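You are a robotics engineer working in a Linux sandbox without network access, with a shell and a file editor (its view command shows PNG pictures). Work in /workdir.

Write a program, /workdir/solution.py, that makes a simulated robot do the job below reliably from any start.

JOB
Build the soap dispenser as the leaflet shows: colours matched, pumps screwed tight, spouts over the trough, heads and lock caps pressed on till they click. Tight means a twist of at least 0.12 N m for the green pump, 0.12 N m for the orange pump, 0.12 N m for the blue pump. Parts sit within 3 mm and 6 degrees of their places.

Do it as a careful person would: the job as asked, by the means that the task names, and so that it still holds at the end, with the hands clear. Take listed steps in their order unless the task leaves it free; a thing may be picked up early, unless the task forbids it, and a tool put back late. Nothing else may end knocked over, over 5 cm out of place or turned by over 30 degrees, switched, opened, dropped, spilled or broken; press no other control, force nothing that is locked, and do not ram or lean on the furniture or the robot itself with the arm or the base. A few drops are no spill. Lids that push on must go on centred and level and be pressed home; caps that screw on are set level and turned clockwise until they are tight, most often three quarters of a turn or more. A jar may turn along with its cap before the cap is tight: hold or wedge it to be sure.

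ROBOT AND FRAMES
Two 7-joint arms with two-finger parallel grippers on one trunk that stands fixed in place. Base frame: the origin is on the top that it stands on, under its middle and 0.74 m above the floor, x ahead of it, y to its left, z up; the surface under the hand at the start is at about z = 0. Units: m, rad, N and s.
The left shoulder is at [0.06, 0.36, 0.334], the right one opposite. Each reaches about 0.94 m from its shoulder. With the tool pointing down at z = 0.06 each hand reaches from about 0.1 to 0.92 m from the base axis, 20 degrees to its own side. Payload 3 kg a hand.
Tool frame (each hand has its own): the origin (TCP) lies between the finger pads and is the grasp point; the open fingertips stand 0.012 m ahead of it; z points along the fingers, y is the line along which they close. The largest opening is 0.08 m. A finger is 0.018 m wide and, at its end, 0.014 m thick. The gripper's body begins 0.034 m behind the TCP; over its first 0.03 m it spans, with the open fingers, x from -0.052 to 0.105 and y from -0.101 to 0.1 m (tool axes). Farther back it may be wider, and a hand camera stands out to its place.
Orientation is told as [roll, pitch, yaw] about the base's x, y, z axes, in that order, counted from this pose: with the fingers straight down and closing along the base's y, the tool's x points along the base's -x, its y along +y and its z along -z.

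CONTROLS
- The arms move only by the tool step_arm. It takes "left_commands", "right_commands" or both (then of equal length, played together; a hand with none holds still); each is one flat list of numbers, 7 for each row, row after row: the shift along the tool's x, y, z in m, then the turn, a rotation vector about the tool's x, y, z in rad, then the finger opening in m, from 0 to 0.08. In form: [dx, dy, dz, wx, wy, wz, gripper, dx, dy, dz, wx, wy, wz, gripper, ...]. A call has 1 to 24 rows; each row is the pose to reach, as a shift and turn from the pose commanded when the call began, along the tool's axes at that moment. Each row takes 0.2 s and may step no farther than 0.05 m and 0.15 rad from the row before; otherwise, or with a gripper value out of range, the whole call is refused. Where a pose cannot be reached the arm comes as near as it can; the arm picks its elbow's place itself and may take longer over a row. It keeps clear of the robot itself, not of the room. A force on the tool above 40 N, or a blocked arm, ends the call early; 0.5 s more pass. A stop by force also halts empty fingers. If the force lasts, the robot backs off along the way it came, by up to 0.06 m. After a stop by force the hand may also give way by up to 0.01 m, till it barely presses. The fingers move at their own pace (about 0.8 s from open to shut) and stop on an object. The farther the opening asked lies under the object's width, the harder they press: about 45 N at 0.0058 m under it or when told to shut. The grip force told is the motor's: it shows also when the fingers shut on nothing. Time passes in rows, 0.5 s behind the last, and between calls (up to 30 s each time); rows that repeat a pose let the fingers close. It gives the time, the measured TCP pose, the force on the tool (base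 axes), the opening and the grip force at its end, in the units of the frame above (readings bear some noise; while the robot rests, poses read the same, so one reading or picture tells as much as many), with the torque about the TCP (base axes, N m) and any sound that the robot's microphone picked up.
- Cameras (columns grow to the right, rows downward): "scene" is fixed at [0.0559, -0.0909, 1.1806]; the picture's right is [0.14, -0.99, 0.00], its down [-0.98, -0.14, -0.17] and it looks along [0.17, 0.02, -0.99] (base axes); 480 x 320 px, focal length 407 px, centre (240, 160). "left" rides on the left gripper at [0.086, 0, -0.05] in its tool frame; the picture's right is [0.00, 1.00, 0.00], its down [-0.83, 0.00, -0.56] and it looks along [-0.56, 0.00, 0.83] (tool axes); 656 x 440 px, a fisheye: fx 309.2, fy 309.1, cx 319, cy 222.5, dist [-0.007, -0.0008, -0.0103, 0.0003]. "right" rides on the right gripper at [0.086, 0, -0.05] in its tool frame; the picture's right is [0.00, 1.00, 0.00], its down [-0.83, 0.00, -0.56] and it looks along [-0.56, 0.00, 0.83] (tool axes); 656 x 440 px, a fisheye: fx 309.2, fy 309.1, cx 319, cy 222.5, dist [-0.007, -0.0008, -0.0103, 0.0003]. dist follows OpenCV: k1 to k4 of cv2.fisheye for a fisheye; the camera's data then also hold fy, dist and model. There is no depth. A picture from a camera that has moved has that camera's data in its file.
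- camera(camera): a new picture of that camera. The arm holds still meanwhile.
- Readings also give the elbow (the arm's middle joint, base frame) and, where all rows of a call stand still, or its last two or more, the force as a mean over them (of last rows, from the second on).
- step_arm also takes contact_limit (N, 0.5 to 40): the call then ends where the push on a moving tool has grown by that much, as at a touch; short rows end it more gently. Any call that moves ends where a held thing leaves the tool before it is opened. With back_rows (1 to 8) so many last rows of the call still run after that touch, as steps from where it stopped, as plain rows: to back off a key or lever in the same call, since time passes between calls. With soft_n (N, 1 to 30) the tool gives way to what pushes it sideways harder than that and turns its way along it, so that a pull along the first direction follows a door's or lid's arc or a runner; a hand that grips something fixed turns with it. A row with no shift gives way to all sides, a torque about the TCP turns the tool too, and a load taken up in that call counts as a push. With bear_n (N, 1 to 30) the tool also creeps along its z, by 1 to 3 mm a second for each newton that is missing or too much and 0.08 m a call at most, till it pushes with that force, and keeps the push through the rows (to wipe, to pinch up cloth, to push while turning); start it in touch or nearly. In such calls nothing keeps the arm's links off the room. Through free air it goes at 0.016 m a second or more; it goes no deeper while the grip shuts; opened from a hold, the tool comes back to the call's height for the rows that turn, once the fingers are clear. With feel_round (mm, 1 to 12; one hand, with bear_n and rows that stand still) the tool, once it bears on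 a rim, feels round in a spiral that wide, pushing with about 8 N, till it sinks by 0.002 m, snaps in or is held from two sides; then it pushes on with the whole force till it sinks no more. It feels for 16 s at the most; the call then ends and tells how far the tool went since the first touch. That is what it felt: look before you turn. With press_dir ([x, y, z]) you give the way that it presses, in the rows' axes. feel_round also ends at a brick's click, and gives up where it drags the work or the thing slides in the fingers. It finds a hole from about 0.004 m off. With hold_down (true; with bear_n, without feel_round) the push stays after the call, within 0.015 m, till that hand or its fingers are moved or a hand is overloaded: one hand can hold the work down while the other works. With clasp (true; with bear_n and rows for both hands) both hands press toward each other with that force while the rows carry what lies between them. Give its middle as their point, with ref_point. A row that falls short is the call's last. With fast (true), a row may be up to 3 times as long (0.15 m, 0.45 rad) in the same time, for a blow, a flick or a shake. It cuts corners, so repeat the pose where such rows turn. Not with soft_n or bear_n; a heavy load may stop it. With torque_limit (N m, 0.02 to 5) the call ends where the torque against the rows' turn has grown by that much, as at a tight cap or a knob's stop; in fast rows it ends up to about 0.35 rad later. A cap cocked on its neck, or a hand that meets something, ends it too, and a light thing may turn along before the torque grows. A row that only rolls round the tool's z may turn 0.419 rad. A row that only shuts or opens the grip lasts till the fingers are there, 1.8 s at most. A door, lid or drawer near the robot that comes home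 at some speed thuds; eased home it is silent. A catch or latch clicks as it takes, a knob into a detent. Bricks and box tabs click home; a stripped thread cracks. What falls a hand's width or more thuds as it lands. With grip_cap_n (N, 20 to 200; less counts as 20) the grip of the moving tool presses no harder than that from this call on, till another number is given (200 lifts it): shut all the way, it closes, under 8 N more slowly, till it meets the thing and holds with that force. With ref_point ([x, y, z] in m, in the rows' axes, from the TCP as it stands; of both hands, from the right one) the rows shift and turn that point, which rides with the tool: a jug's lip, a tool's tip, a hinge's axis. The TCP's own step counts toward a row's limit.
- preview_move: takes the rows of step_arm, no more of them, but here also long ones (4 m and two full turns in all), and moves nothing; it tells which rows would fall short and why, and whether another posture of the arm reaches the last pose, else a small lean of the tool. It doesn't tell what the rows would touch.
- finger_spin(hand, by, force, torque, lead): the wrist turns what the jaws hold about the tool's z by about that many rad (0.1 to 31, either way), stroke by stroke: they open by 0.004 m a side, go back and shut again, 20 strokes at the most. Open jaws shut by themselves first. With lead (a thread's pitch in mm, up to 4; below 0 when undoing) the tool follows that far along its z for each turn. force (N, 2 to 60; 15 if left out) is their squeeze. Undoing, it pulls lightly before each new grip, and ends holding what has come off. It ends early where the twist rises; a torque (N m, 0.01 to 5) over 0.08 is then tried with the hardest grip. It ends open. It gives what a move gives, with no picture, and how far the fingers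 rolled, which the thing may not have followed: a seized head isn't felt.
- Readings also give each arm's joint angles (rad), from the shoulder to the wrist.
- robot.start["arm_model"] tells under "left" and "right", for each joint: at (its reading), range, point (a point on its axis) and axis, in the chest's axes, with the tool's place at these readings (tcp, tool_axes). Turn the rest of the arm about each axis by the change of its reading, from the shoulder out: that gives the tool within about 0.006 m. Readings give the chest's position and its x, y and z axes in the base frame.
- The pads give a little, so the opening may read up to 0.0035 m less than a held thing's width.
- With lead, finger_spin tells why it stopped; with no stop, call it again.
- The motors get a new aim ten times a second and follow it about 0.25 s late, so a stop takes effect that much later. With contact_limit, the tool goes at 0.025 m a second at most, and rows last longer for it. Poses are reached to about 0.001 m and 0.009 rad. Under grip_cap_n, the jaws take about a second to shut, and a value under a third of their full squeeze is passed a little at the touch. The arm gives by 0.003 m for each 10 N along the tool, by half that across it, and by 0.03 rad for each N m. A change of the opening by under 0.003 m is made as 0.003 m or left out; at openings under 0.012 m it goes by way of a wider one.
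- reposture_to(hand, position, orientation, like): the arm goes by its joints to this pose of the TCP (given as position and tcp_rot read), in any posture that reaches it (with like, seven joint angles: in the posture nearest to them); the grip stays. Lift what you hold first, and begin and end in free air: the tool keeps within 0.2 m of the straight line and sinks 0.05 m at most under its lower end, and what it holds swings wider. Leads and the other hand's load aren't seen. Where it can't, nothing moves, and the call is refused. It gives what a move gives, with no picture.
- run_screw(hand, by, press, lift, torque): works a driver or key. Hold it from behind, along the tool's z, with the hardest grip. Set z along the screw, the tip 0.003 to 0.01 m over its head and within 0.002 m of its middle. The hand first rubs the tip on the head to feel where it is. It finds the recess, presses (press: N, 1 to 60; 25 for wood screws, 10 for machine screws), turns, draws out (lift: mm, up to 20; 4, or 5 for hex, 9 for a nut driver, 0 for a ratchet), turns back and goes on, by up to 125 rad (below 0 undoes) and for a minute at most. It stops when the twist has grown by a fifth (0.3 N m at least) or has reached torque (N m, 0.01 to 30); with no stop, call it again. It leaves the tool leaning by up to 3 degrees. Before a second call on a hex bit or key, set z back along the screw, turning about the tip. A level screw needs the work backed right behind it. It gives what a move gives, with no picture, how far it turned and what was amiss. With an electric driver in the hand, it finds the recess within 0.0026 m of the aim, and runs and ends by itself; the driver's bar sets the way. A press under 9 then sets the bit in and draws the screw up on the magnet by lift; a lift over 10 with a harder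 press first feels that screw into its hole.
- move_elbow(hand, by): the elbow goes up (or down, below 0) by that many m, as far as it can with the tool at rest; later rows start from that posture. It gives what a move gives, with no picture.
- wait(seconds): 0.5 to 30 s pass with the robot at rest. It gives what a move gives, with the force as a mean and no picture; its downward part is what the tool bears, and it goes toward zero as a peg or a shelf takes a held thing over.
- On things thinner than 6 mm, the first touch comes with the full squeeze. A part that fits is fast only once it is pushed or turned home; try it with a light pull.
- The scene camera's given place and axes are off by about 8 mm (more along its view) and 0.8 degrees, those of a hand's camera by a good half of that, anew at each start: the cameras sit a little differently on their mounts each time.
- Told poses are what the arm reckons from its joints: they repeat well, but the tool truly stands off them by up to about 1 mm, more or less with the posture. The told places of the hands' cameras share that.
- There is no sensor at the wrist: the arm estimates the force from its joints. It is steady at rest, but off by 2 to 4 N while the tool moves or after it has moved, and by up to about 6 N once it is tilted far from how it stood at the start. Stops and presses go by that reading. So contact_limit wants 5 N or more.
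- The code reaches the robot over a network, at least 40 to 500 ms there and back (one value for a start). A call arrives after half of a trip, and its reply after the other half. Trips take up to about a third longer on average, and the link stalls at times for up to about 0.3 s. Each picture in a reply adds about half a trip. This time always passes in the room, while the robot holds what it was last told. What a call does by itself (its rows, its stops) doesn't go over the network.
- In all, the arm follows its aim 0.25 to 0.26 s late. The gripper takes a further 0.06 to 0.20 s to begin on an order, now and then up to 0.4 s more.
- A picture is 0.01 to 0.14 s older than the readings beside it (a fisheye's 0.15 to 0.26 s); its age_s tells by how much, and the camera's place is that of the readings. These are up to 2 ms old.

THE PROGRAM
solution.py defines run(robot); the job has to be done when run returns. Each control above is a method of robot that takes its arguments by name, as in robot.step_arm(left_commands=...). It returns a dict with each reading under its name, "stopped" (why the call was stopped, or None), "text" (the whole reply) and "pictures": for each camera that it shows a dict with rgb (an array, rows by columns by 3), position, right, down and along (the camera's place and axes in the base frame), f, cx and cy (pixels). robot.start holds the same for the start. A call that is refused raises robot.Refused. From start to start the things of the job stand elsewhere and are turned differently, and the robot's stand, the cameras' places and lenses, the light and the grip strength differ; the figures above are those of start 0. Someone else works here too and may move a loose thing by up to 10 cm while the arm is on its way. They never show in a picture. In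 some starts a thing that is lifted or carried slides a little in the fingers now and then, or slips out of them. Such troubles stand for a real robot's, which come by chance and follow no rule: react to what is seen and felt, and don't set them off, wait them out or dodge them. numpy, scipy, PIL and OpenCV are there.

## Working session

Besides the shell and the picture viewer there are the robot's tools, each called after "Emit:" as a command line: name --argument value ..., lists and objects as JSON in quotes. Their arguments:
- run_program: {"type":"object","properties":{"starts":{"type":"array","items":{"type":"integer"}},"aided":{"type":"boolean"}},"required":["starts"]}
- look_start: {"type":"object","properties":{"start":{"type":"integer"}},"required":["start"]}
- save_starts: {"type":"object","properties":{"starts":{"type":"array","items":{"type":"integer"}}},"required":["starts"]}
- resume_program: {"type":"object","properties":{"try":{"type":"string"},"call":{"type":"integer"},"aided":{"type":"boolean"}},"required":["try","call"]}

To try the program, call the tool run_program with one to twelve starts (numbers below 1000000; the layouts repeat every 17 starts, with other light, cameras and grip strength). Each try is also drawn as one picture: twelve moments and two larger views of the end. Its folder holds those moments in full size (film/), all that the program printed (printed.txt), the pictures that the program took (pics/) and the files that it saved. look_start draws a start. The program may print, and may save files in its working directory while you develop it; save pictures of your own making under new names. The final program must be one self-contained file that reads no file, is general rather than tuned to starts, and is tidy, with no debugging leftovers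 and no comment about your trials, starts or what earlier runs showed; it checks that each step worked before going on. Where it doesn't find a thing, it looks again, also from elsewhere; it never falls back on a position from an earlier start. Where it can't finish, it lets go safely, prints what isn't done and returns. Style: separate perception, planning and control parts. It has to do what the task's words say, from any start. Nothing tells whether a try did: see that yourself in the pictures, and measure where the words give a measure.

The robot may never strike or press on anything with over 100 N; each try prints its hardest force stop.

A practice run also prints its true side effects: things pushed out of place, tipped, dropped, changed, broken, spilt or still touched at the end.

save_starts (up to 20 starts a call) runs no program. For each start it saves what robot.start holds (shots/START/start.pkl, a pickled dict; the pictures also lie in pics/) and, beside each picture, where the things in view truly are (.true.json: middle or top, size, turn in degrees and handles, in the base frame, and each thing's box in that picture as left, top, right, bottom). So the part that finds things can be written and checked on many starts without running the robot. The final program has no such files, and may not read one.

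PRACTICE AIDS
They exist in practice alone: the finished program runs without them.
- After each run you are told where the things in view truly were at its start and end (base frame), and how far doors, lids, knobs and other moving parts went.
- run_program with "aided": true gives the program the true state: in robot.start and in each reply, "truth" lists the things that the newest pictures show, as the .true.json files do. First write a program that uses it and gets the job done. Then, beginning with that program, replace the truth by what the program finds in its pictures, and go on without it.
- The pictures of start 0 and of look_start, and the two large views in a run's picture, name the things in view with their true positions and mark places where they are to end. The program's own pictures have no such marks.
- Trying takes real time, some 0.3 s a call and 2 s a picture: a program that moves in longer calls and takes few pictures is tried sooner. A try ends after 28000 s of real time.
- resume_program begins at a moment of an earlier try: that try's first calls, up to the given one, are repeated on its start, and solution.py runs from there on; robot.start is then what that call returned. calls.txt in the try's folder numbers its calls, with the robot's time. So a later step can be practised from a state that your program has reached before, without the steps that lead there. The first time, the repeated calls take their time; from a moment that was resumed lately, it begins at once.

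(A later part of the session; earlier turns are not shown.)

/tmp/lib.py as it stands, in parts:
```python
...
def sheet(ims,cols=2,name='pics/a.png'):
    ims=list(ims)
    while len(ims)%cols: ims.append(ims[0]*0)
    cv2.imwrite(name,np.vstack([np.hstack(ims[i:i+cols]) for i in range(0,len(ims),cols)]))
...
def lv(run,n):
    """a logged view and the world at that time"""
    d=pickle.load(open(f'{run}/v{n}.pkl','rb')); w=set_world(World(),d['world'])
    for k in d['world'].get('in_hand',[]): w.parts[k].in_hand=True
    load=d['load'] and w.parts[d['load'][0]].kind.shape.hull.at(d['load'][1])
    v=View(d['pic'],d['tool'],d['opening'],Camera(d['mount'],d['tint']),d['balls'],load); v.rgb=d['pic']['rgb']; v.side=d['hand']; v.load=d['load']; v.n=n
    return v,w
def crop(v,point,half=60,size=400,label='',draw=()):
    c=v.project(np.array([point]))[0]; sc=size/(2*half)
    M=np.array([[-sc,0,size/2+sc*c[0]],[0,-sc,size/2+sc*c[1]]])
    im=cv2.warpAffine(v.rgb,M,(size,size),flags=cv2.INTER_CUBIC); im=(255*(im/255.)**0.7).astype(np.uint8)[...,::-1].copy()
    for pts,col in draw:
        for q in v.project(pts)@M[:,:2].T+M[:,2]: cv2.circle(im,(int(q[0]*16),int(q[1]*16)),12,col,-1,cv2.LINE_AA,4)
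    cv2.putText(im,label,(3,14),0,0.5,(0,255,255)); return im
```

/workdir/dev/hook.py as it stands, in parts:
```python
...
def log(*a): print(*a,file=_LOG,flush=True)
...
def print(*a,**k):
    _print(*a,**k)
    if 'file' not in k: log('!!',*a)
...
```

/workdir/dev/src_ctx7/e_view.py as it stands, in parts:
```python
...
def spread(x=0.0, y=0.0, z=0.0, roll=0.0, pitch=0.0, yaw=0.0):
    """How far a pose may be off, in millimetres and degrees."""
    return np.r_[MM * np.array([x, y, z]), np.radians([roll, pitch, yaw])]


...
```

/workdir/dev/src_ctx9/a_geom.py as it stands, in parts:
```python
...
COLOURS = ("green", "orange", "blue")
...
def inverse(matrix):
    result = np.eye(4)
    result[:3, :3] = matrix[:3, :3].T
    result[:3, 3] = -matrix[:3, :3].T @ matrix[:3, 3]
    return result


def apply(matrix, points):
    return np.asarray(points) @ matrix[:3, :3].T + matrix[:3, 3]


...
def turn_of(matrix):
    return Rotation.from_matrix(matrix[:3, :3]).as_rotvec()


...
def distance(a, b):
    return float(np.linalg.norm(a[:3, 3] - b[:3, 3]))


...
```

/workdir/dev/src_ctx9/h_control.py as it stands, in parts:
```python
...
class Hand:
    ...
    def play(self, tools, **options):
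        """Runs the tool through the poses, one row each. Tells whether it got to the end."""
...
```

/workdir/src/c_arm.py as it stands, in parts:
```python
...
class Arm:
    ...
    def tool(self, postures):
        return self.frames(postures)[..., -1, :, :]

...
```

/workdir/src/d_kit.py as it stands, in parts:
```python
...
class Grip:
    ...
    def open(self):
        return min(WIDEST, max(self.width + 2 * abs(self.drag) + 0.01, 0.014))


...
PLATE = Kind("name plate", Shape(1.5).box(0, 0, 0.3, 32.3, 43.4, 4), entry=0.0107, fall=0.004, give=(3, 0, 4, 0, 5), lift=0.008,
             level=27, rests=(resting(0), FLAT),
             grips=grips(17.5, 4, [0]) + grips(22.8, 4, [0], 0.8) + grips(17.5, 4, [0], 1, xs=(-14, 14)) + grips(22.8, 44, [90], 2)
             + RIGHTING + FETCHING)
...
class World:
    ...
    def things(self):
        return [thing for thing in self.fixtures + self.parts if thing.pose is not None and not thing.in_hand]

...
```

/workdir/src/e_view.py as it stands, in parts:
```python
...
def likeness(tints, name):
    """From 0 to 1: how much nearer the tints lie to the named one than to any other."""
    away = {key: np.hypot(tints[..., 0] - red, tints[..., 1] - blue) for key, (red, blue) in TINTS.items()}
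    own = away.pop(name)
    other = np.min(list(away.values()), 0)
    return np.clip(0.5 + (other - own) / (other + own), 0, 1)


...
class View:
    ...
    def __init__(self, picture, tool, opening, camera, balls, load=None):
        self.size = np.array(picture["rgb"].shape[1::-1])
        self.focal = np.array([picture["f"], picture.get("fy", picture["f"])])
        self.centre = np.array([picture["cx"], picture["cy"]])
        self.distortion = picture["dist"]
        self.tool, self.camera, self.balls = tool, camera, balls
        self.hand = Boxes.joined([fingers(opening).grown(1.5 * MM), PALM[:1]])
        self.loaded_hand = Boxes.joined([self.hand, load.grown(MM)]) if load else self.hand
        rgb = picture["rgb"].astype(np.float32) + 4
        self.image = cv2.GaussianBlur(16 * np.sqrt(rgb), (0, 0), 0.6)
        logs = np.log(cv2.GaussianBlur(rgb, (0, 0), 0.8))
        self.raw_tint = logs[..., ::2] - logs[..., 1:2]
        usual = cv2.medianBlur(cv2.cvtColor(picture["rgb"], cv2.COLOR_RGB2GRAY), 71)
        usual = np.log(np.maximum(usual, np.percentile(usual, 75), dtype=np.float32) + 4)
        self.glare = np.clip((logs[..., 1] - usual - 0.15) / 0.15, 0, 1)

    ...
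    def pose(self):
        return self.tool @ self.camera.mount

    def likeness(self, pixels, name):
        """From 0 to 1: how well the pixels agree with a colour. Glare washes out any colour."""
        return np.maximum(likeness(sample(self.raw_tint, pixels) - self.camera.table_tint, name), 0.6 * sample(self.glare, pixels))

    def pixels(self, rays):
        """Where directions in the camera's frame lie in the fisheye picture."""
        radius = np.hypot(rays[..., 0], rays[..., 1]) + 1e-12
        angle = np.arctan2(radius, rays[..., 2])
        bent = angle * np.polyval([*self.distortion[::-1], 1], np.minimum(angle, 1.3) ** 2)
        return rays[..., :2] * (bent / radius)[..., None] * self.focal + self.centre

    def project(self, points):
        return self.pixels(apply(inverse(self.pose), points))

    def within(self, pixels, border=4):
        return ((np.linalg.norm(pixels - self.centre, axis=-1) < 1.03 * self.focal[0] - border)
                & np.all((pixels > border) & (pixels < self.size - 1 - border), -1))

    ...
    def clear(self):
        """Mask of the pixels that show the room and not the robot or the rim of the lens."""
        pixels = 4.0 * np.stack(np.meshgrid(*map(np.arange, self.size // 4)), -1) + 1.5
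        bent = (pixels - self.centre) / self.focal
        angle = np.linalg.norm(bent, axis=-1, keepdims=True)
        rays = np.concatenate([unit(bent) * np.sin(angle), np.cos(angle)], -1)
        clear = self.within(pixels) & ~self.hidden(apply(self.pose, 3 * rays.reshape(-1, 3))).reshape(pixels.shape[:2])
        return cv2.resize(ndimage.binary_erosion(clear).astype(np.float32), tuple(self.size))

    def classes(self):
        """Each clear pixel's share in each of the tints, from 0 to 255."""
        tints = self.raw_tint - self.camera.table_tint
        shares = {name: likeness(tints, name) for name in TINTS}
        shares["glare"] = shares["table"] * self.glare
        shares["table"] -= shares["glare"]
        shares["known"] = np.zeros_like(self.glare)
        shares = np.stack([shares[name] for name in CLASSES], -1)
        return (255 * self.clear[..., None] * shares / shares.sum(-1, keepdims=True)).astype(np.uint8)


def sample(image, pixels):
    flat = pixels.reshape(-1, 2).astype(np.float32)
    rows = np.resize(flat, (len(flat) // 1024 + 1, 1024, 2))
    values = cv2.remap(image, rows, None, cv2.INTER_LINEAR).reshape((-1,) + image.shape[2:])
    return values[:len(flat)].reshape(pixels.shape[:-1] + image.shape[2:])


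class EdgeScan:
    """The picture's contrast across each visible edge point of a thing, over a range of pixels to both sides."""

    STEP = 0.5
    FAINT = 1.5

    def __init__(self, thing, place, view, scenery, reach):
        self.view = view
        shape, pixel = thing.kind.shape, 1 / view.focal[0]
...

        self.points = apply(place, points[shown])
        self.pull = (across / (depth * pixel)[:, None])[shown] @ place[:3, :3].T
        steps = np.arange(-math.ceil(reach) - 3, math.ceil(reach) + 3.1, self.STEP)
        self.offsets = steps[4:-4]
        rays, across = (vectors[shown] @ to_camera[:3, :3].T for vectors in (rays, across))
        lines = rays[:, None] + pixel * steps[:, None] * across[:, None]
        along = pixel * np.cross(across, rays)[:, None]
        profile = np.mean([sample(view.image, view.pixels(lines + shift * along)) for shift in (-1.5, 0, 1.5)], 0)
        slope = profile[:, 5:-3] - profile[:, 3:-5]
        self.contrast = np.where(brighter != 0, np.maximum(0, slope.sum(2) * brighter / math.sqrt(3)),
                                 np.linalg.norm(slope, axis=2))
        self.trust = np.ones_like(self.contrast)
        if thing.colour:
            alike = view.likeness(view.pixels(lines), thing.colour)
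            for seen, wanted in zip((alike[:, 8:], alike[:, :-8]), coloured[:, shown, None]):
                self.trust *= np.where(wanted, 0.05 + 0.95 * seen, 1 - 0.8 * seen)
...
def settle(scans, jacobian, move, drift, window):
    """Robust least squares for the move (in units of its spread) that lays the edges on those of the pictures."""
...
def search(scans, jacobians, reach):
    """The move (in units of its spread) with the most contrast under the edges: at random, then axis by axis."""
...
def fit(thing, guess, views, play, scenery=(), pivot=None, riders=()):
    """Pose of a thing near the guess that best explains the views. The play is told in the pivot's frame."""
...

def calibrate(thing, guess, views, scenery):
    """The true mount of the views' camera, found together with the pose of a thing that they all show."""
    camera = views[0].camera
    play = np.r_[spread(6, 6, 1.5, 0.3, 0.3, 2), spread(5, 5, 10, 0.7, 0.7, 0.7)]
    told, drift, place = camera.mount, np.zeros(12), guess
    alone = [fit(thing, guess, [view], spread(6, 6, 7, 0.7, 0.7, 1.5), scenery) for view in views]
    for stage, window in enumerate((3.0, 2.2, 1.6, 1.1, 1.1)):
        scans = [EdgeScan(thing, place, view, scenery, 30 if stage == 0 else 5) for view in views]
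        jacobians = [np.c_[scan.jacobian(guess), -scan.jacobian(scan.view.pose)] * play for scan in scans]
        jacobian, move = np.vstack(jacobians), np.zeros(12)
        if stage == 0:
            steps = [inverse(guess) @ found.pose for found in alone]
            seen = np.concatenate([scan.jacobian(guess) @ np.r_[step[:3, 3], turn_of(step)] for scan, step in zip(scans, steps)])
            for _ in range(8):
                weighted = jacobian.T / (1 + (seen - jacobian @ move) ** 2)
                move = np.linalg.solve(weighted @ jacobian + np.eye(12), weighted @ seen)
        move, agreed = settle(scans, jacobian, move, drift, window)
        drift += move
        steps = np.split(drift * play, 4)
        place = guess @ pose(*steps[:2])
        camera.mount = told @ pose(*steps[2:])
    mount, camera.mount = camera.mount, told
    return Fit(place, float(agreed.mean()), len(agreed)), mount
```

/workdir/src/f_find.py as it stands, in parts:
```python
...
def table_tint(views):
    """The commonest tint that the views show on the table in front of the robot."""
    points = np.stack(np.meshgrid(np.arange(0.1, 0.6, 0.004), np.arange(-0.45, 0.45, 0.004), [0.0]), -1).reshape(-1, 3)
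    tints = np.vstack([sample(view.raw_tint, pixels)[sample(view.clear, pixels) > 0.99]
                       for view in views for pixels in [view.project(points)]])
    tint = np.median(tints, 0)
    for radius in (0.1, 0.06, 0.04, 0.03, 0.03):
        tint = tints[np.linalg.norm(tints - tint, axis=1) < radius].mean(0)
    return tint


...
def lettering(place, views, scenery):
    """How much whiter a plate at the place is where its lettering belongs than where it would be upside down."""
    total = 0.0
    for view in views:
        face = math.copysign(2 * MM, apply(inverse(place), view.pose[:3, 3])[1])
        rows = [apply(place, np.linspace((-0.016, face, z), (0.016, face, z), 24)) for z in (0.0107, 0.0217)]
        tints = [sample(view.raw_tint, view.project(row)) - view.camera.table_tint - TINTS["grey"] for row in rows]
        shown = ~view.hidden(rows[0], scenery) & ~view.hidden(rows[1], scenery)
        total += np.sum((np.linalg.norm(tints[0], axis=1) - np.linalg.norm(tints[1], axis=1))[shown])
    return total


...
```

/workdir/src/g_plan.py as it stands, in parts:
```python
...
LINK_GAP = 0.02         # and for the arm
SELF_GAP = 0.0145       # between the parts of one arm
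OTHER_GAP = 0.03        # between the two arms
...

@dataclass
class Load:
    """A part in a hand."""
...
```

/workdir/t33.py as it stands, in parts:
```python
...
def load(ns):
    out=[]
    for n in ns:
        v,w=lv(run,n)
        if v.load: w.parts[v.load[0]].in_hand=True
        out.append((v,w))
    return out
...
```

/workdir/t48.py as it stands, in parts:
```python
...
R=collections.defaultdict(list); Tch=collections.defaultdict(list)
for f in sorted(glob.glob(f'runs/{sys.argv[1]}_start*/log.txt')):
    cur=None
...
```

```bash
cd /workdir && cat lib.py t73.py t80.py lg.sh mk.sh; cat /tmp/t21.out | tail -4; df -h . | tail -1; free -m
```

```text
import glob,pickle,time,sys,warnings
import numpy as np
for _f in sorted(glob.glob('/workdir/src/*.py')): exec(compile(open(_f).read(),_f,'exec'))
DEBUG=False
np.set_printoptions(precision=4,suppress=True,linewidth=170)
BASEBALLS=np.array([(0.06,y,z,0.08) for y in(-.36,.36) for z in(0.05,0.14,0.22,0.3)])
def told(p):
    T=np.eye(4); T[:3,:3]=Rotation.from_matrix(np.c_[p['right'],p['down'],p['along']]).as_matrix(); T[:3,3]=p['position']; return T
def oldview(run,n,mount=None,opening=0.08):
    d=pickle.load(open(f'{run}/{n}.pkl','rb')); p=d['pic']; tool=np.eye(4); tool[:3,3],tool[:3,:3]=d['pose']
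    M=np.eye(4); M[:3,:3]=np.c_[(0,1,0),(-0.8267,0,-0.5627),(-0.5627,0,0.8267)]; M[:3,:3]=Rotation.from_matrix(M[:3,:3]).as_matrix(); M[:3,3]=(0.086,0,-0.05)
    v=View(p,told(p)@inverse(M),opening,Camera(M,None) if mount is None else mount,BASEBALLS); v.rgb=p['rgb']
    if v.camera.table_tint is None: v.camera.table_tint=mode_tint(v)
    v.x=0; v.name=n; v.truth=d.get('truth'); return v
def show(T): return f'{(T[:3,3]*1000).round(2)} yaw {np.degrees(yaw_of(T)):.2f} tilt {np.degrees(tilt_of(T)):.2f}'
def overlay(items,size=(480,360),cols=4,name='pics/a.png',pad=12,whole=False):
    """items: (view,[(kind,pose)...],scenery,label)"""
    ims=[]
    for v,things,scen,label in items:
        uvs=[v.project(EdgeScan(k,P,v,scen,2).points) for k,P in things]; uv=np.vstack(uvs+[np.zeros((0,2))])
        if not len(uv) or whole: lo,hi=np.array([0,0.]),np.array([656,440.])
        else: lo,hi=uv.min(0)-pad,uv.max(0)+pad
        sc=min(size[0]/(hi-lo)[0],size[1]/(hi-lo)[1]); c=(lo+hi)/2
        M=np.array([[-sc,0,size[0]/2+sc*c[0]],[0,-sc,size[1]/2+sc*c[1]]])
        im=cv2.warpAffine(v.rgb,M,size,flags=cv2.INTER_CUBIC); im=(255*(im/255.)**0.7).astype(np.uint8)
        for u,col in zip(uvs,itertools.cycle([(255,0,60),(255,255,0),(0,255,255)])):
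            for q in u@M[:,:2].T+M[:,2]: cv2.circle(im,(int(q[0]*16),int(q[1]*16)),12,col,-1,cv2.LINE_AA,4)
        cv2.putText(im,label,(3,14),0,0.5,(255,255,0)); ims.append(im)
    cols=min(cols,len(ims))
    while len(ims)%cols: ims.append(ims[0]*0)
    cv2.imwrite(name,np.vstack([np.hstack(ims[i:i+cols]) for i in range(0,len(ims),cols)])[...,::-1])

def mode_tint(v):
    t=v.raw_tint[20:-20:3,100:-100:3].reshape(-1,2); c=np.median(t,0)
    for r in(0.1,0.06,0.04,0.03,0.03): c=t[np.linalg.norm(t-c,axis=1)<r].mean(0)
    return c

def views_of(f,told=False):
    cams={}; V=[]
    for d in pickle.load(open(f,'rb')):
        cam=cams.setdefault(d['hand'],Camera(d['told'] if told else d['mount'],d['tint']))
        v=View(d['pic'],d['tool'],0.08,cam,d['balls']); v.rgb=d['pic']['rgb']; v.side=d['hand']; V.append(v)
    return V

def survey_views(run):
    cams={}; out={}
    for f in ('mid','cal_left','cal_right','high'):
        out[f]=[]
        for d in pickle.load(open(f'{run}/{f}.pkl','rb')):
            cam=cams.setdefault(d['hand'],Camera(d['mount'],d['tint']))
            if f.startswith('cal'): cam.mount=d['mount']
            v=View(d['pic'],d['tool'],0.08,cam,d['balls']); v.rgb=d['pic']['rgb']; v.side=d['hand']; out[f].append(v)
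    return out
def srun(i): return sorted(glob.glob(f'runs/02[0-2]_start{i}/mid.pkl'))[-1][:-8]
def set_world(w,d):
    w.table=d['table']; w.room=walls(*w.table[1]); w.postures={h:PARK for h in HANDS}
    for t,(P,on) in zip(w.fixtures+w.parts,d['things']): t.pose=P; t.on=None if on is None else w.fixtures[on]
    for k in d.get('askew',[]): w.parts[k].askew=True
    for k in d.get('in_hand',[]): w.parts[k].in_hand=True
    return w
def mkviews(L):
    cams={}; V=[]
    for d in L:
        v=View(d['pic'],d['tool'],d.get('opening',0.08),cams.setdefault(d['hand'],Camera(d['mount'],d['tint'])),d['balls']); v.rgb=d['pic']['rgb']; v.side=d['hand']; V.append(v)
    return V
def wdict(w): return dict(table=w.table,things=[(t.pose,None if t.on is None else w.fixtures.index(t.on)) for t in w.fixtures+w.parts])
Ls=pickle.load(open('/workdir/layouts.pkl','rb'))
def err(i,t):
    o=[]
    if t.pose is None: return (999,0)
    for k,c,P in Ls[i%17]:
        if k==t.kind.name and c==t.colour:
            D=inverse(P)@t.pose; o.append((np.linalg.norm(D[:3,3])*1000,0 if t.kind.turns==ROUND else np.degrees(wrap(yaw_of(D),2*math.pi/t.kind.turns))))
    return min(o) if o else (-1,0)
def errs(i,w): return ' '.join(f'{t}!{e[0]:.0f}/{e[1]:.0f}' for t in w.fixtures+w.parts for e in[err(i,t)] if e[0]>2.5 or abs(e[1])>2.5)
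def found(i): return set_world(World(),pickle.load(open(f'/workdir/found{i}.pkl','rb')))
BGR={'green':(60,160,60),'orange':(0,130,255),'blue':(220,100,30),'wood':(120,170,200),'grey':(110,110,110)}
def topmap(w,label='',extra=(),sc=480,x=(-0.1,0.85),y=(-0.7,0.85)):
    im=np.full((int((x[1]-x[0])*sc),int((y[1]-y[0])*sc),3),255,np.uint8)
    def px(P): return np.c_[(y[1]-P[:,1])*sc,(x[1]-P[:,0])*sc]
    def draw(B,col,fill=True):
        for c in B.corners():
            h=cv2.convexHull((px(c)*16).astype(np.int32))
            cv2.fillConvexPoly(im,h,col,cv2.LINE_AA,4) if fill else cv2.polylines(im,[h],True,col,1,cv2.LINE_AA,4)
    draw(w.room,(220,220,220)); draw(ROBOT_FITTINGS,(200,200,200))
    for s in(-1,1): cv2.circle(im,tuple(px(np.array([[0.06,0.36*s]]))[0].astype(int)),int(0.07*sc),(150,150,150),1)
    for t in w.things: draw(t.hull,BGR[t.tint] if t.kind not in(BAR,TROUGH,CAP) else (200,0,200),t.kind is not LEAFLET and t.kind is not STAND)
    for B,col in extra: draw(B,col,False)
    cv2.putText(im,label,(3,16),0,0.6,(0,0,0)); return im
def sheet(ims,cols=2,name='pics/a.png'):
    ims=list(ims)
    while len(ims)%cols: ims.append(ims[0]*0)
    cv2.imwrite(name,np.vstack([np.hstack(ims[i:i+cols]) for i in range(0,len(ims),cols)]))
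def orthoview(v,c,half,z,px=500):
    g=np.linspace(half,-half,px); P=np.stack([c[0]+g[:,None]+0*g,c[1]+g[None,:]+0*g[:,None],z+0*g[:,None]+0*g],-1)
    im=cv2.remap(v.rgb,v.project(P).astype(np.float32),None,cv2.INTER_CUBIC); im=(255*(im/255.)**0.8).astype(np.uint8)[...,::-1].copy()
    for a in np.arange(-1,1,0.05):
        for ax in (0,1):
            k=int(round((c[ax]+half-a)/(2*half)*(px-1)))
            if 0<=k<px:
                s=im[k] if ax==0 else im[:,k]; s[::6]=(0,255,255)
                cv2.putText(im,f'{a*1000:.0f}',(0,k) if ax==0 else (k,10),0,0.35,(0,255,255))
    return im
def wire(v,B,im,col=(0,255,255),sc=1):
    for c in B.corners():
        for i in range(8):
            for b in (1,2,4):
                if not i&b:
                    P=np.linspace(c[i],c[i|b],40); ok=apply(inverse(v.pose),P)[:,2]>0.01; u=v.project(P)[ok]*sc
                    if len(u)>1: cv2.polylines(im,[(u*16).astype(np.int32)],False,col,1,cv2.LINE_AA,4)
    return im
def bright(v,sc=1): return cv2.resize((255*(v.rgb/255.)**0.7).astype(np.uint8)[...,::-1],None,fx=sc,fy=sc,interpolation=cv2.INTER_CUBIC)

def lv(run,n):
    """a logged view and the world at that time"""
    d=pickle.load(open(f'{run}/v{n}.pkl','rb')); w=set_world(World(),d['world'])
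    for k in d['world'].get('in_hand',[]): w.parts[k].in_hand=True
    load=d['load'] and w.parts[d['load'][0]].kind.shape.hull.at(d['load'][1])
    v=View(d['pic'],d['tool'],d['opening'],Camera(d['mount'],d['tint']),d['balls'],load); v.rgb=d['pic']['rgb']; v.side=d['hand']; v.load=d['load']; v.n=n
    return v,w
def crop(v,point,half=60,size=400,label='',draw=()):
    c=v.project(np.array([point]))[0]; sc=size/(2*half)
    M=np.array([[-sc,0,size/2+sc*c[0]],[0,-sc,size/2+sc*c[1]]])
    im=cv2.warpAffine(v.rgb,M,(size,size),flags=cv2.INTER_CUBIC); im=(255*(im/255.)**0.7).astype(np.uint8)[...,::-1].copy()
    for pts,col in draw:
        for q in v.project(pts)@M[:,:2].T+M[:,2]: cv2.circle(im,(int(q[0]*16),int(q[1]*16)),12,col,-1,cv2.LINE_AA,4)
    cv2.putText(im,label,(3,14),0,0.5,(0,255,255)); return im
from lib import *
def bundle(w,V,intr=False,log=False):
    things=[t for t in w.things if t.kind in (STAND,BAR,TROUGH,RACK,HOLDER,BOARD,PUMP,HEAD,BOTTLE)]
    cams=list({id(v.camera):v.camera for v in V}.values())
    tp=spread(5,5,0.3,0,0,2); cp=spread(3,3,3,0.5,0.5,0.7)
    n=6*len(things)+9*len(cams); drift=np.zeros(n)
    P0=[t.pose for t in things]; M0=[c.mount for c in cams]; I0=[(v.focal.copy(),v.centre.copy()) for v in V]
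    ip=np.array([0.01,3,3])*intr
    for stage,win in enumerate((4,3,2.2,1.6,1.1,1.1)):
        scans=[];rows=[]
        for i,t in enumerate(things):
            for v in V:
                if not v.within(v.project(t.pose[None,:3,3]))[0] or distance(v.pose,t.pose)>0.6: continue
                s=EdgeScan(t,t.pose,v,w.besides(t),2*win+1)
                if len(s.points)<5: continue
                J=np.zeros((len(s.points),n)); J[:,6*i:6*i+6]=s.jacobian(upright(P0[i]))*tp
                k=6*len(things)+9*[id(c) for c in cams].index(id(v.camera)); J[:,k:k+6]=-s.jacobian(v.pose)*cp
                px=v.project(s.points); nrm=v.project(s.points+s.pull/np.sum(s.pull**2,1,keepdims=True))-px; nrm/=np.sum(nrm**2,1,keepdims=True)
                J[:,k+6]=np.sum((px-v.centre)*nrm,1)*ip[0]; J[:,k+7:k+9]=nrm*ip[1:]
                scans.append(s); rows.append(J)
        J=np.vstack(rows); move,ag=settle(scans,J,np.zeros(n),drift,win); drift+=move
        for i,t in enumerate(things): t.pose=upright(P0[i])@pose(*np.split(drift[6*i:6*i+6]*tp,2))@inverse(upright(P0[i]))@P0[i]
        for j,c in enumerate(cams):
            d=drift[6*len(things)+9*j:][:9]; c.mount=M0[j]@pose(*np.split(d[:6]*cp,2))
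            for v,(f,cc) in zip(V,I0):
                if v.camera is c: v.focal=f*(1+d[6]*ip[0]); v.centre=cc+d[7:9]*ip[1:]
        if log: print(stage,len(ag),ag.mean().round(3))
    return ag.mean(),[(np.r_[(drift[6*len(things)+9*j:][:3]*cp[:3]*1000),np.degrees(drift[6*len(things)+9*j:][3:6]*cp[3:]),drift[6*len(things)+9*j:][6:9]*ip*(100,1,1)]).round(1).tolist() for j in range(len(cams))]
if __name__=='__main__':
  for run in sys.argv[1:]:
    for intr in (False,True):
        d=pickle.load(open(f'runs/{run}/locate1.pkl','rb')); w=set_world(World(),d['after']); V=mkviews(d['views']); t0=time.time()
        i=int(run.split('start')[1]); e0=np.median([err(i,t)[0] for t in w.parts])
        a,c=bundle(w,V,intr); print(run,intr,f'{a:.3f} {time.time()-t0:.0f}s err {e0:.1f}->{np.median([err(i,t)[0] for t in w.parts]):.1f}',c,flush=True)
# gathers the in-hand views with truth
from lib import *
import re
out=[]
for f in sorted(glob.glob('runs/03[1-9]_start*/log.txt')):
    run=f[:-8]; cur=None
    for l in open(f):
        if 'took True' in l: cur=[]; out.append((run,cur))
        m=re.search(r'hand v(\d+) before T',l)
        if m and cur is not None: cur.append(int(m[1]))
data=[]
for run,ns in out:
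    if not ns: continue
    ds=[pickle.load(open(f'{run}/v{n}.pkl','rb')) for n in ns[:2]]
    k=ds[0]['load'][0]
    if k in (0,1,2,3,7): data.append((run,ns[:2],k))
pickle.dump(data,open('inhand.pkl','wb')); print(len(data),sum(k<3 for _,_,k in data))
#!/bin/sh
# lg.sh run from-pattern count
grep -v '^     fit\|^   miss' runs/$1/log.txt | sed 's/stopped in row [0-9]* (\(left\|right\) hand): the force on the tool changed.*/TOUCH/; s/; the commanded pose.*//; s/left_\|right_//g' | grep -m${5:-1} -B${3:-0} -A${4:-20} -- "$2" | cut -c1-${W:-200}
#!/bin/sh
# usage: mk.sh [dev files...]
cd /workdir; { for f in src/*.py; do cat $f; printf '\n\n'; done; for f in "$@"; do cat $f; done; } > solution.py
4 plat plat plat trou bott bott bott RELAY-bar:l4.0+0.3+0.2 bar cap cap pump pump pump head head head 29
5 plat plat plat:l2.3+1.7+0.8 trou bott bott bott bar cap cap pump pump pump head:r2.1+2.3+0.8 head:r2.1+0.8+0.1 head 58
8 plat plat plat trou bott bott bott bar cap cap pump pump pump head:r0.9+1.2+1.4 head RELAY-head:l2.1+1.3+0.5 head 75
9 RELAY-bar:r0.0+0.4+0.3 RELAY-plat:l2.2+0.9+1.0 plat plat:l3.2+0.5+0.4 plat:l0.9+0.6+1.3 trou:l1.3+0.3+1.8 bott bott bott bar cap cap pump pump pump head head head 51
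/dev/vda        252G   15G   67G  18% /
               total        used        free      shared  buff/cache   available
Mem:            3984         462        3261          13         503        3522
Swap:              0           0           0
```

```bash
cd /workdir && cp -r src src_037 && python - <<'EOF'
import re
def sub(f,a,b,n=1):
    s=open(f).read(); assert s.count(a)>=1,(f,a); 
    if n==1: assert s.count(a)==1,(f,a,s.count(a))
    open(f,'w').write(s.replace(a,b))
E='src/e_view.py'
sub(E,'''@dataclass
class Camera:''','''class Raster:
    """Real values at each pixel of a picture, kept in 16 bits."""

    def __init__(self, values):
        self.step = np.float32((np.abs(values).max() + 1e-6) / 32000)
        self.counts = (values / self.step).astype(np.int16)

    @property
    def values(self):
        return self.step * self.counts

    def at(self, pixels):
        flat, channels = pixels.reshape(-1, 2).astype(np.float32), self.counts.shape[2:]
        rows = np.resize(flat, (len(flat) // 1024 + 1, 1024, 2))
        counts = cv2.remap(self.counts, rows, None, cv2.INTER_LINEAR).reshape((-1,) + channels)
        return self.step * counts[:len(flat)].reshape(pixels.shape[:-1] + channels)


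@dataclass(eq=False)
class Camera:''')
sub(E,"self.image = cv2.GaussianBlur(16 * np.sqrt(rgb), (0, 0), 0.6)","self.image = Raster(cv2.GaussianBlur(16 * np.sqrt(rgb), (0, 0), 0.6))")
sub(E,"self.raw_tint = logs[..., ::2] - logs[..., 1:2]","self.raw_tint = Raster(logs[..., ::2] - logs[..., 1:2])")
sub(E,"self.glare = np.clip((logs[..., 1] - usual - 0.15) / 0.15, 0, 1)","self.glare = Raster(np.clip((logs[..., 1] - usual - 0.15) / 0.15, 0, 1))")
sub(E,"likeness(sample(self.raw_tint, pixels) - self.camera.table_tint, name), 0.6 * sample(self.glare, pixels))","likeness(self.raw_tint.at(pixels) - self.camera.table_tint, name), 0.6 * self.glare.at(pixels))")
sub(E,"return cv2.resize(ndimage.binary_erosion(clear).astype(np.float32), tuple(self.size))","return Raster(cv2.resize(ndimage.binary_erosion(clear).astype(np.float32), tuple(self.size)))")
sub(E,"tints = self.raw_tint - self.camera.table_tint","tints = self.raw_tint.values - self.camera.table_tint.astype(np.float32)")
sub(E,'shares["table"] * self.glare','shares["table"] * self.glare.values')
sub(E,'np.zeros_like(self.glare)','np.zeros_like(shares["table"])')
sub(E,'255 * self.clear[..., None]','255 * self.clear.values[..., None]')
s=open(E).read(); i=s.index('def sample('); j=s.index('class EdgeScan'); open(E,'w').write(s[:i]+s[j:])
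sub(E,"sample(view.image, view.pixels(lines + shift * along))","view.image.at(view.pixels(lines + shift * along))")
F='src/f_find.py'
sub(F,"sample(view.raw_tint, pixels)[sample(view.clear, pixels) > 0.99]","view.raw_tint.at(pixels)[view.clear.at(pixels) > 0.99]")
sub(F,"sample(view.raw_tint, view.project(row))","view.raw_tint.at(view.project(row))")
sub('src/g_plan.py',"SELF_GAP = 0.0145       # between","SELF_GAP = 0.0145       # between")
s=open(E).read(); i=s.index('def calibrate(')
s=s[:i]+'''class Adjustment:
    """The poses of resting things and the mounts of the cameras that show them, as one set of unknowns."""

    def __init__(self, things, views, scenery):
        self.things, self.scenery = [replace(thing) for thing in things], scenery
        self.sightings = [(index, view) for index, thing in enumerate(things) for view in views
                          if view.within(view.project(thing.pose[:3, 3])) and distance(view.pose, thing.pose) < 0.6]
        self.cameras = list(dict.fromkeys(view.camera for view in views))
        self.places, self.mounts = [thing.pose for thing in things], [camera.mount for camera in self.cameras]
        self.play = np.array([spread(6, 6, 0.5, 0.1, 0.1, 2)] * len(things) + [spread(5, 5, 10, 0.7, 0.7, 0.7)] * len(self.cameras))
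        self.drift = np.zeros(self.play.size)

    def scan(self, reach):
        """The edge scans of all sightings, and how they change with the unknowns."""
        scans, rows = [], []
        for index, view in self.sightings:
            thing = self.things[index]
            scan = EdgeScan(thing, thing.pose, view, [other for other in self.things + self.scenery if other is not thing], reach)
            row = np.zeros((len(scan.points), *self.play.shape))
            row[:, index] = scan.jacobian(self.places[index])
            row[:, len(self.things) + self.cameras.index(view.camera)] = -scan.jacobian(view.pose)
            scans.append(scan)
            rows.append((row * self.play).reshape(-1, self.play.size))
        return scans, np.vstack(rows)

    def shift(self, move):
        self.drift += move
        steps = [pose(*np.split(step, 2)) for step in self.drift.reshape(-1, 6) * self.play]
        for thing, place, step in zip(self.things, self.places, steps):
            thing.pose = place @ step
        for camera, mount, step in zip(self.cameras, self.mounts, steps[len(self.things):]):
            camera.mount = mount @ step

    def rough_in(self):
        """A first step from far off, toward the fits of the things in each view alone."""
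        scans, jacobian = self.scan(1)
        seen, move = [], 0 * self.drift
        for scan, (index, view) in zip(scans, self.sightings):
            place = self.places[index]
            step = inverse(place) @ fit(self.things[index], place, [view], spread(6, 6, 7, 0.7, 0.7, 1.5), self.scenery).pose
            seen.extend(scan.jacobian(place) @ np.r_[step[:3, 3], turn_of(step)])
        for _ in range(8):
            weighted = jacobian.T / (1 + (seen - jacobian @ move) ** 2)
            move = np.linalg.solve(weighted @ jacobian + np.eye(len(move)), weighted @ seen)
        self.shift(move)

    def refine(self):
        """Lays the edges on those of the pictures, and gives the share that agree. The cameras keep their new mounts."""
        for window in (4.0, 3.0, 2.2, 1.6, 1.1, 1.1):
            move, agreed = settle(*self.scan(2 * window + 1), 0 * self.drift, self.drift, window)
            self.shift(move)
        return agreed.mean()


def calibrate(thing, place, views, scenery):
    """The true mount of the views' camera if they show the thing near the place, and the support for that."""
    camera, adjustment = views[0].camera, Adjustment([replace(thing, pose=place)], views, scenery)
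    adjustment.rough_in()
    support, mount = adjustment.refine(), camera.mount
    camera.mount = adjustment.mounts[0]
    return support, mount
'''
open(E,'w').write(s)
EOF
grep -n "sample(" src/*.py lib.py; grep -n "_GAP = \|_GAP *=" src/g_plan.py; ls runs | tail -14; W=220 ./lg.sh 037_start59 'take lock bar' 0 40 3 | tail -60
```

```text
24:FINGER_GAP = 0.0008     # least room at work: for the fingers,
25:PALM_GAP = 0.0025       # for the rest of the hand,
26:LINK_GAP = 0.02         # and for the arm
27:SELF_GAP = 0.0145       # between the parts of one arm
28:OTHER_GAP = 0.03        # between the two arms
29:TRAVEL_GAP = 0.025      # room wanted round the hand and its load on the way
035_start47
036_start47
037_start51
037_start52
037_start53
037_start54
037_start55
037_start56
037_start57
037_start58
037_start59
037_start60
037_start61
037_start62
== t=679.0 cpu=103 take lock bar left grip#9 0.8+0.4+0.0 
       lock bar True T[-0.8, 0.4, 0.0] yaw0.2 tilt0/0
       lock bar True T[-0.7, 0.5, 0.0] yaw0.2 tilt0/0
   took True w=0.0452
   hand v72 before T[0.9, -0.6, 0.4] yaw-0.1 tilt0/0 after T[1.0, -0.6, 0.2] yaw-0.0 tilt0/0 d=[-0.1 0.0 0.2|-0.0 -0.1 -0.0]
       stand True T[0.9, 0.5, 0.5] yaw0.1 tilt0/0
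   hand v74 before T[1.0, -0.1, -0.5] yaw-0.0 tilt0/0 after T[1.0, -0.1, -0.5] yaw-0.0 tilt0/0 d=[0.0 -0.0 0.0|-0.0 -0.0 -0.0]
       stand True T[0.4, 0.7, 0.5] yaw0.1 tilt0/0
     t=736.0 z=124.8 F=[-0.5 -0.5  0.1] Tz=0.12 w=0.0452  TOUCH
   touch [0.9 0.1 19.3|-0.2 -0.0 0.1] short=0
     t=765.5 z=117.2 F=[-1.2 -0.7  2.3] Tz=0.22 w=0.0452  stopped in row 5 (left hand): it sank and bears again, or is held from two sides
     t=777.2 z=111.3 F=[-1.   0.6  1.3] Tz=0.07 w=0.0452  stopped in row 5 (left hand): it sank and bears again, or is held from two sides
   seated [-1.8 4.4 5.8|0.2 -3.5 2.4] fast=False
   inseat v75 lock bar False [0.8 3.1 0.7|-3.1 0.9 1.3] 0.49/221 T[-0.8, 3.9, 6.5] yaw2.1 tilt4/0
!! lock bar: the lock bar did not stay as it was put
== t=784.7 recover False
   fallen lock bar [314.4 -267.2 98.3|-3.9 -3.1 -93.8] 0.82/1207 askew=True T[0.2, -0.4, 0.7] yaw-0.1 tilt4/4
locate 2 18 doubt ['stand'] moved ['lock bar[314.4 -267.2 98.3|-3.9 -3.1 -93.8]']
   fallen lock bar [314.5 -267.3 98.6|-3.8 -3.0 -93.9] 0.87/1187 askew=True T[-0.0, -0.6, 0.4] yaw-0.1 tilt4/4
locate 3 20 doubt ['stand'] moved []
   REFUSED left from [-1.244, 0.588, 0.01, -1.635, 0.026, 2.208, 1.857] to [-1.434, 0.48, 0.168, -1.8, -0.06, 2.245, 0.382] other [0.0, -0.55, -0.0, -1.75, 0.0, 1.2, 0.79] it found no way there; nothing moved
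   REFUSED left from [-1.363, 0.536, 0.115, -1.716, -0.031, 2.224, 1.125] to [-1.434, 0.48, 0.168, -1.8, -0.06, 2.245, 0.382] other [0.0, -0.55, -0.0, -1.75, 0.0, 1.2, 0.79] it found no way there; nothing moved
   REFUSED left from [-1.283, 0.471, 0.002, -1.806, 0.037, 2.254, 0.321] to [-1.528, 0.476, 0.222, -1.856, -0.138, 2.317, -0.378] other [0.0, -0.55, -0.0, -1.75, 0.0, 1.2, 0.79] it found no way there; nothing moved
   REFUSED left from [-1.283, 0.471, 0.002, -1.806, 0.037, 2.254, 0.321] to [-1.405, 0.473, 0.112, -1.831, -0.051, 2.285, -0.028] other [0.0, -0.55, -0.0, -1.75, 0.0, 1.2, 0.79] it found no way there; nothing moved
   REFUSED left from [-1.122, 0.478, -0.199, -1.829, 0.143, 2.278, -0.152] to [-1.528, 0.476, 0.222, -1.856, -0.138, 2.317, -0.378] other [0.0, -0.55, -0.0, -1.75, 0.0, 1.2, 0.79] it found no way there; nothing moved
   fallen lock bar [314.6 -267.5 98.7|-3.7 -3.4 -93.8] 0.93/1176 askew=True T[-0.2, -0.6, 0.3] yaw-0.1 tilt4/4
locate 4 22 doubt ['stand'] moved []
   recovered t=1009.4 cpu=197
== t=1009.4 cpu=211 take lock cap right grip#5 0.9+0.2+0.1 RELAY [420.0 10.0 0.0|0.0 0.0 45.0]
       lock cap True T[-0.1, -0.1, 0.3] yaw0.0 tilt0/0
       lock cap True T[-0.0, -0.1, 0.3] yaw0.0 tilt0/0
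   took True w=0.0179
   hand v100 before T[0.3, 0.1, 0.0] yaw0.0 tilt0/0 after T[0.3, 0.1, -0.2] yaw0.0 tilt0/0 d=[-0.0 0.0 0.2|-0.0 -0.0 0.0]
   hand v101 before T[0.0, -0.5, -0.8] yaw0.0 tilt0/0 after T[0.0, -0.5, -1.0] yaw0.0 tilt0/0 d=[-0.0 0.0 0.2|-0.0 -0.0 -0.0]
     t=1087.5 z=17.8 F=[ 2.3 -1.5  0.4] Tz=-0.15 w=0.0179  TOUCH
       lock cap True T[-0.3, -0.8, 0.3] yaw0.0 tilt0/0
!! lock bar: no hand can get at it
== t=1096.9 recover False
   fallen lock bar [314.4 -267.3 98.5|-3.8 -3.2 -93.8] 0.82/1343 askew=True T[-0.0, -0.4, 0.5] yaw-0.1 tilt4/4
locate 5 18 doubt ['stand', 'blue pump'] moved []
   fallen lock bar [314.4 -267.5 98.6|-3.6 -3.4 -93.8] 0.84/1276 askew=True T[-0.2, -0.4, 0.4] yaw-0.1 tilt4/4
```

```bash
cd /workdir && cat > st.py <<'EOF'
# seat statistics: st.py glob part
import glob,re,sys
for f in sorted(glob.glob(f'runs/{sys.argv[1]}_start*/log.txt')):
    cur=None;o=[]
    for l in open(f):
        m=re.search(r'take (.*?) (left|right) grip(#-?\d+)',l)
        if m: cur=m[1]; g=m[3]
        if cur and cur.endswith(sys.argv[2]):
            if l.startswith('   touch'): o.append(f'\n {f[5:-8]} {g} '+l[9:].strip().replace('short=',''))
            elif 'stopped in row' in l and o and 'force on the tool changed' not in l and ('sank' in l or 'felt' in l or 'drag' in l or 'slid' in l): o.append('F'+re.search(r'z=([\d.]+)',l)[1])
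            elif l.startswith('   seated'): o.append('->'+re.search(r'\[.*\]',l)[0] if o and o[-1][0]=='F' else 'ok')
            elif l.startswith('   inseat'): o.append(('T' if 'True' in l else 'FALSE')+' '+(l[l.index(' T['):].strip() if ' T[' in l else ''))
            elif l.startswith('!!'): o.append(l.strip()[-25:])
    if o: print(' '.join(o)[1:])
EOF
python st.py '03[1-7]' 'lock bar' | cut -c1-210
```

```text
e: no hand can get at it te: no hand can get at it te: no hand can get at it te: no hand can get at it te: no hand can get at it pump head, blue pump head
 033_start48 #9 [0.8 -0.5 19.2|0.1 -0.2 0.3] 0 F116.4 F104.9 ->[0.6 1.2 -0.4|0.0 -4.7 0.3] T T[0.9, 1.2, -0.5] yaw-0.2 tilt0/0
tand is not where it was stand is not where it was lipped out of the fingers
 037_start53 #9 [0.3 -0.4 -0.0|0.0 -0.1 0.1] 0 ok T T[0.7, -0.8, -0.5] yaw0.0 tilt0/0
 bar is not where it was 
 037_start55 #9 [1.1 0.1 -1.7|0.2 -0.2 0.1] 0 ok T T[-0.1, 0.7, -0.5] yaw0.6 tilt0/0
 037_start57 #9 [0.6 0.1 -0.5|-0.1 0.1 0.2] 0 ok T T[-0.5, 0.7, -0.5] yaw0.5 tilt0/0
 037_start58 #9 [0.3 -0.0 -0.2|-0.0 -0.2 -0.2] 0 ok T T[0.6, 0.2, -0.5] yaw0.3 tilt0/0
 037_start59 #9 [0.9 0.1 19.3|-0.2 -0.0 0.1] 0 F117.2 F111.3 ->[-1.8 4.4 5.8|0.2 -3.5 2.4] FALSE T[-0.8, 3.9, 6.5] yaw2.1 tilt4/0 id not stay as it was put
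ipped out of the fingers
 037_start61 #9 [0.5 0.1 19.4|-0.1 0.0 0.1] 0 F103.8 ->[-1.2 0.4 -0.8|-0.1 -0.1 0.1] T T[-0.1, -0.1, -0.5] yaw-0.0 tilt0/0
 something is in the way : something is in the way : something is in the way : something is in the way : something is in the way : something is in the way te: the fingers missed it 
 037_start62 #9 [-0.0 -0.3 -0.5|0.1 -0.1 -0.0] 0 ok T T[0.5, -0.9, -0.5] yaw0.4 tilt0/0
```

```bash
cd /workdir && python st.py '037' 'plate' | grep -v ' 0\(.004\)\? ok T T.*tilt0/0$' | cut -c1-230; python st.py '037' 'plate' | grep -c ' ok T T.*tilt0/0$'
```

```text
 037_start51 #3 [0.1 0.5 8.5|0.2 0.2 0.0] 0.004 F44.3 ->[-0.5 -0.6 4.5|0.8 0.1 0.8] T T[-0.6, -0.5, -0.2] yaw-0.2 tilt0/0 
 037_start51 #2 [0.1 0.2 11.0|-0.0 0.1 0.1] 0.004 F43.3 ->[-4.8 -0.3 4.1|2.4 0.1 0.2] T T[-1.0, 1.8, -0.2] yaw-0.2 tilt6/0 
 037_start53 #0 [0.1 0.1 3.7|-0.1 -0.1 -0.0] 0.004 ok T T[0.6, 0.6, -0.2] yaw-0.2 tilt1/0 
 037_start53 #0 [-0.1 0.2 5.1|-0.1 -0.1 0.1] 0.004 ok T T[0.3, 0.6, -0.2] yaw-0.2 tilt1/0 
 037_start54 #0 [0.1 -0.4 12.4|-0.1 -0.2 -0.1] 0.004 F42.2 ->[-3.8 0.4 5.4|0.3 -0.1 -0.0] T T[-1.8, 0.8, -0.2] yaw-0.1 tilt0/0 
 037_start54 #0 [-0.0 -0.1 3.4|-0.3 -0.3 0.1] 0.004 ok FALSE T[0.3, -0.5, -0.2] yaw-0.1 tilt0/0 id not stay as it was put
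 037_start55 #1 [-0.3 0.1 4.1|-0.0 0.1 0.1] 0.004 ok T T[1.1, -1.5, -0.2] yaw0.6 tilt0/0 
 037_start55 #0 [-0.3 -0.1 4.8|-0.1 0.2 -0.1] 0.004 ok T T[0.1, -0.3, -0.2] yaw-0.0 tilt0/0 
 037_start55 #2 [-0.4 -0.0 7.5|-0.1 0.1 -0.1] 0.004 F43.3 ->[2.8 0.4 4.1|0.6 0.7 0.3] T T[0.6, 0.1, -0.2] yaw-0.1 tilt0/0
 037_start57 #2 [0.3 0.2 8.6|-0.0 -0.1 -0.2] 0.004 ok T T[1.4, -0.1, -0.2] yaw-0.5 tilt0/0 
 037_start57 #2 [-0.2 -0.1 4.3|-0.0 0.2 0.1] 0.004 ok T T[-0.3, 0.1, -0.2] yaw0.5 tilt1/0 
 037_start58 #0 [-0.2 -0.2 4.1|-0.0 -0.2 -0.0] 0.004 ok T T[0.3, 0.1, -0.2] yaw0.3 tilt0/0 
 037_start58 #1 [0.1 0.0 4.0|0.1 0.3 0.2] 0.004 ok T T[-0.1, 0.1, -0.2] yaw0.4 tilt1/0 lipped out of the fingers 
 037_start58 #45 [0.6 -0.2 0.8|-0.2 -0.1 0.0] 0 ok T T[0.7, -1.8, -0.2] yaw-0.9 tilt1/0
 037_start59 #0 [-0.0 0.1 12.9|0.1 -0.0 0.2] 0.004 F43.0 F43.0 ->[-6.6 -1.1 7.7|1.2 -0.2 0.3] T T[-1.0, -1.6, -0.2] yaw0.3 tilt0/0 
 037_start59 #1 [0.2 0.2 4.5|0.0 -0.2 0.0] 0.004 ok T T[1.3, 0.1, -0.2] yaw-0.1 tilt0/0 
 037_start59 #3 [0.2 0.1 3.5|0.1 -0.2 0.2] 0.004 ok T T[0.4, 1.0, -0.2] yaw-0.2 tilt1/0
ipped out of the fingers lipped out of the fingers lipped out of the fingers  does not get to its seat lipped out of the fingers  does not get to its seat 
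 037_start60 #22 [-0.4 -0.2 11.1|0.0 -0.0 0.1] 0.004 F45.4 ->[0.2 0.2 4.7|2.0 -6.1 0.2] T T[3.6, 0.1, 4.8] yaw0.2 tilt15/0 
 037_start60 #4 [-0.1 0.3 8.1|-0.1 0.0 -0.1] 0.004 F44.4 ->[2.1 0.7 3.8|-0.8 0.0 0.2] T T[1.0, 0.4, -0.2] yaw0.2 tilt1/0 
 037_start60 #2 [0.6 -0.2 11.7|0.1 -0.2 -0.2] 0.004 F48.6 does not go into its seat 
 037_start60 #0 [-0.4 -0.6 10.9|0.0 0.0 -0.1] 0.004 F48.0 does not go into its seat lipped out of the fingers lipped out of the fingers id not stay as it was put id not stay as it was put lipped out of the fingers id not stay as i
 037_start60 #0 [-0.3 -0.4 4.2|0.0 -0.0 0.0] 0.004 ok T T[-0.4, -0.6, -0.2] yaw-0.4 tilt1/0
 037_start61 #0 [0.5 0.0 4.2|-0.1 -0.3 0.1] 0.004 ok T T[0.5, -0.1, -0.2] yaw0.2 tilt0/0 
 037_start61 #2 [0.3 0.1 5.8|0.2 0.1 -0.0] 0.004 ok T T[-1.2, -0.1, 4.8] yaw0.2 tilt15/0 
 037_start61 #4 [0.4 0.3 8.4|-0.0 -0.1 -0.2] 0.004 F44.5 ->[1.4 -0.7 4.2|0.5 0.2 0.2] T T[-0.3, -0.4, -0.2] yaw0.1 tilt0/0
 037_start62 #2 [0.1 0.0 3.6|-0.1 0.1 0.0] 0.004 ok T T[1.2, 0.3, -0.2] yaw0.4 tilt0/0 
 037_start62 #28 [0.1 -0.3 4.0|-0.3 0.3 0.1] 0.004 ok T T[-0.0, 0.2, -0.2] yaw0.4 tilt0/0 
 037_start62 #38 [0.3 0.3 9.0|-0.0 -0.2 -0.1] 0 F46.1 ->[0.6 1.2 -0.9|0.1 -0.1 -0.2] T T[0.3, 1.4, -0.2] yaw0.2 tilt5/0
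3
```

```bash
cd /workdir && python - <<'EOF'
import re
def sub(f,a,b):
    s=open(f).read(); assert s.count(a)==1,(f,a,s.count(a)); open(f,'w').write(s.replace(a,b))
sub('lib.py','t=v.raw_tint[20','t=v.raw_tint.values[20')
EOF
cat > t81.py <<'EOF'
from lib import *
D=pickle.load(open('inhand.pkl','rb'))
def tr(run,n,k):
    d=pickle.load(open(f'{run}/v{n}.pkl','rb')); return [t for t in d['truth'] if t['name']==f'{COLOURS[k]} name plate']
run,ns,k=[d for d in D if d[2]<3][40]; print(run,ns,tr(run,ns[0],k))
ims=[]
for run,ns,k in D:
    if k>2: continue
    v,w=lv(run,ns[-1]); t=tr(run,ns[-1],k)
    if not t: continue
    t=t[0]; P=v.tool@v.load[1]; e=(np.array(t['centre'])-apply(P,(0,0,.016)))@P[:3,:3]*1000
    if (t['tilt']>4 or np.abs(e).max()>3) and abs(v.load[1][1,1])>0.9:
        print(run[5:],ns[-1],e.round(1),t['tilt'])
        if len(ims)<8:
            pts=PLATE.shape.points
            ims.append(crop(v,apply(P,(0,0,0.02)),110,420,f'{run[5:]} {ns[-1]} {e.round(0)} {t["tilt"]}',[(apply(P,pts[::2]),(0,0,255))]))
sheet(ims,4)
EOF
python t81.py
```

```text
runs/037_start60 [135, 136] [{'name': 'green name plate', 'centre': [0.443, 0.462, 0.138], 'size': [0.044, 0.004, 0.032], 'yaw': -90.0, 'tilt': 90, 'foot_top_z': [0.136, 0.14]}]
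033_start47 112 [-0.6 -0.2  0.4] 180
037_start53 49 [ 0.5  0.3 -2.5] 5
037_start59 38 [ 4.2  0.2 -4.1] 5
037_start60 313 [ 3.3 -0.2 -2.1] 0
037_start61 48 [-3.5 -0.3  3.1] 3
```

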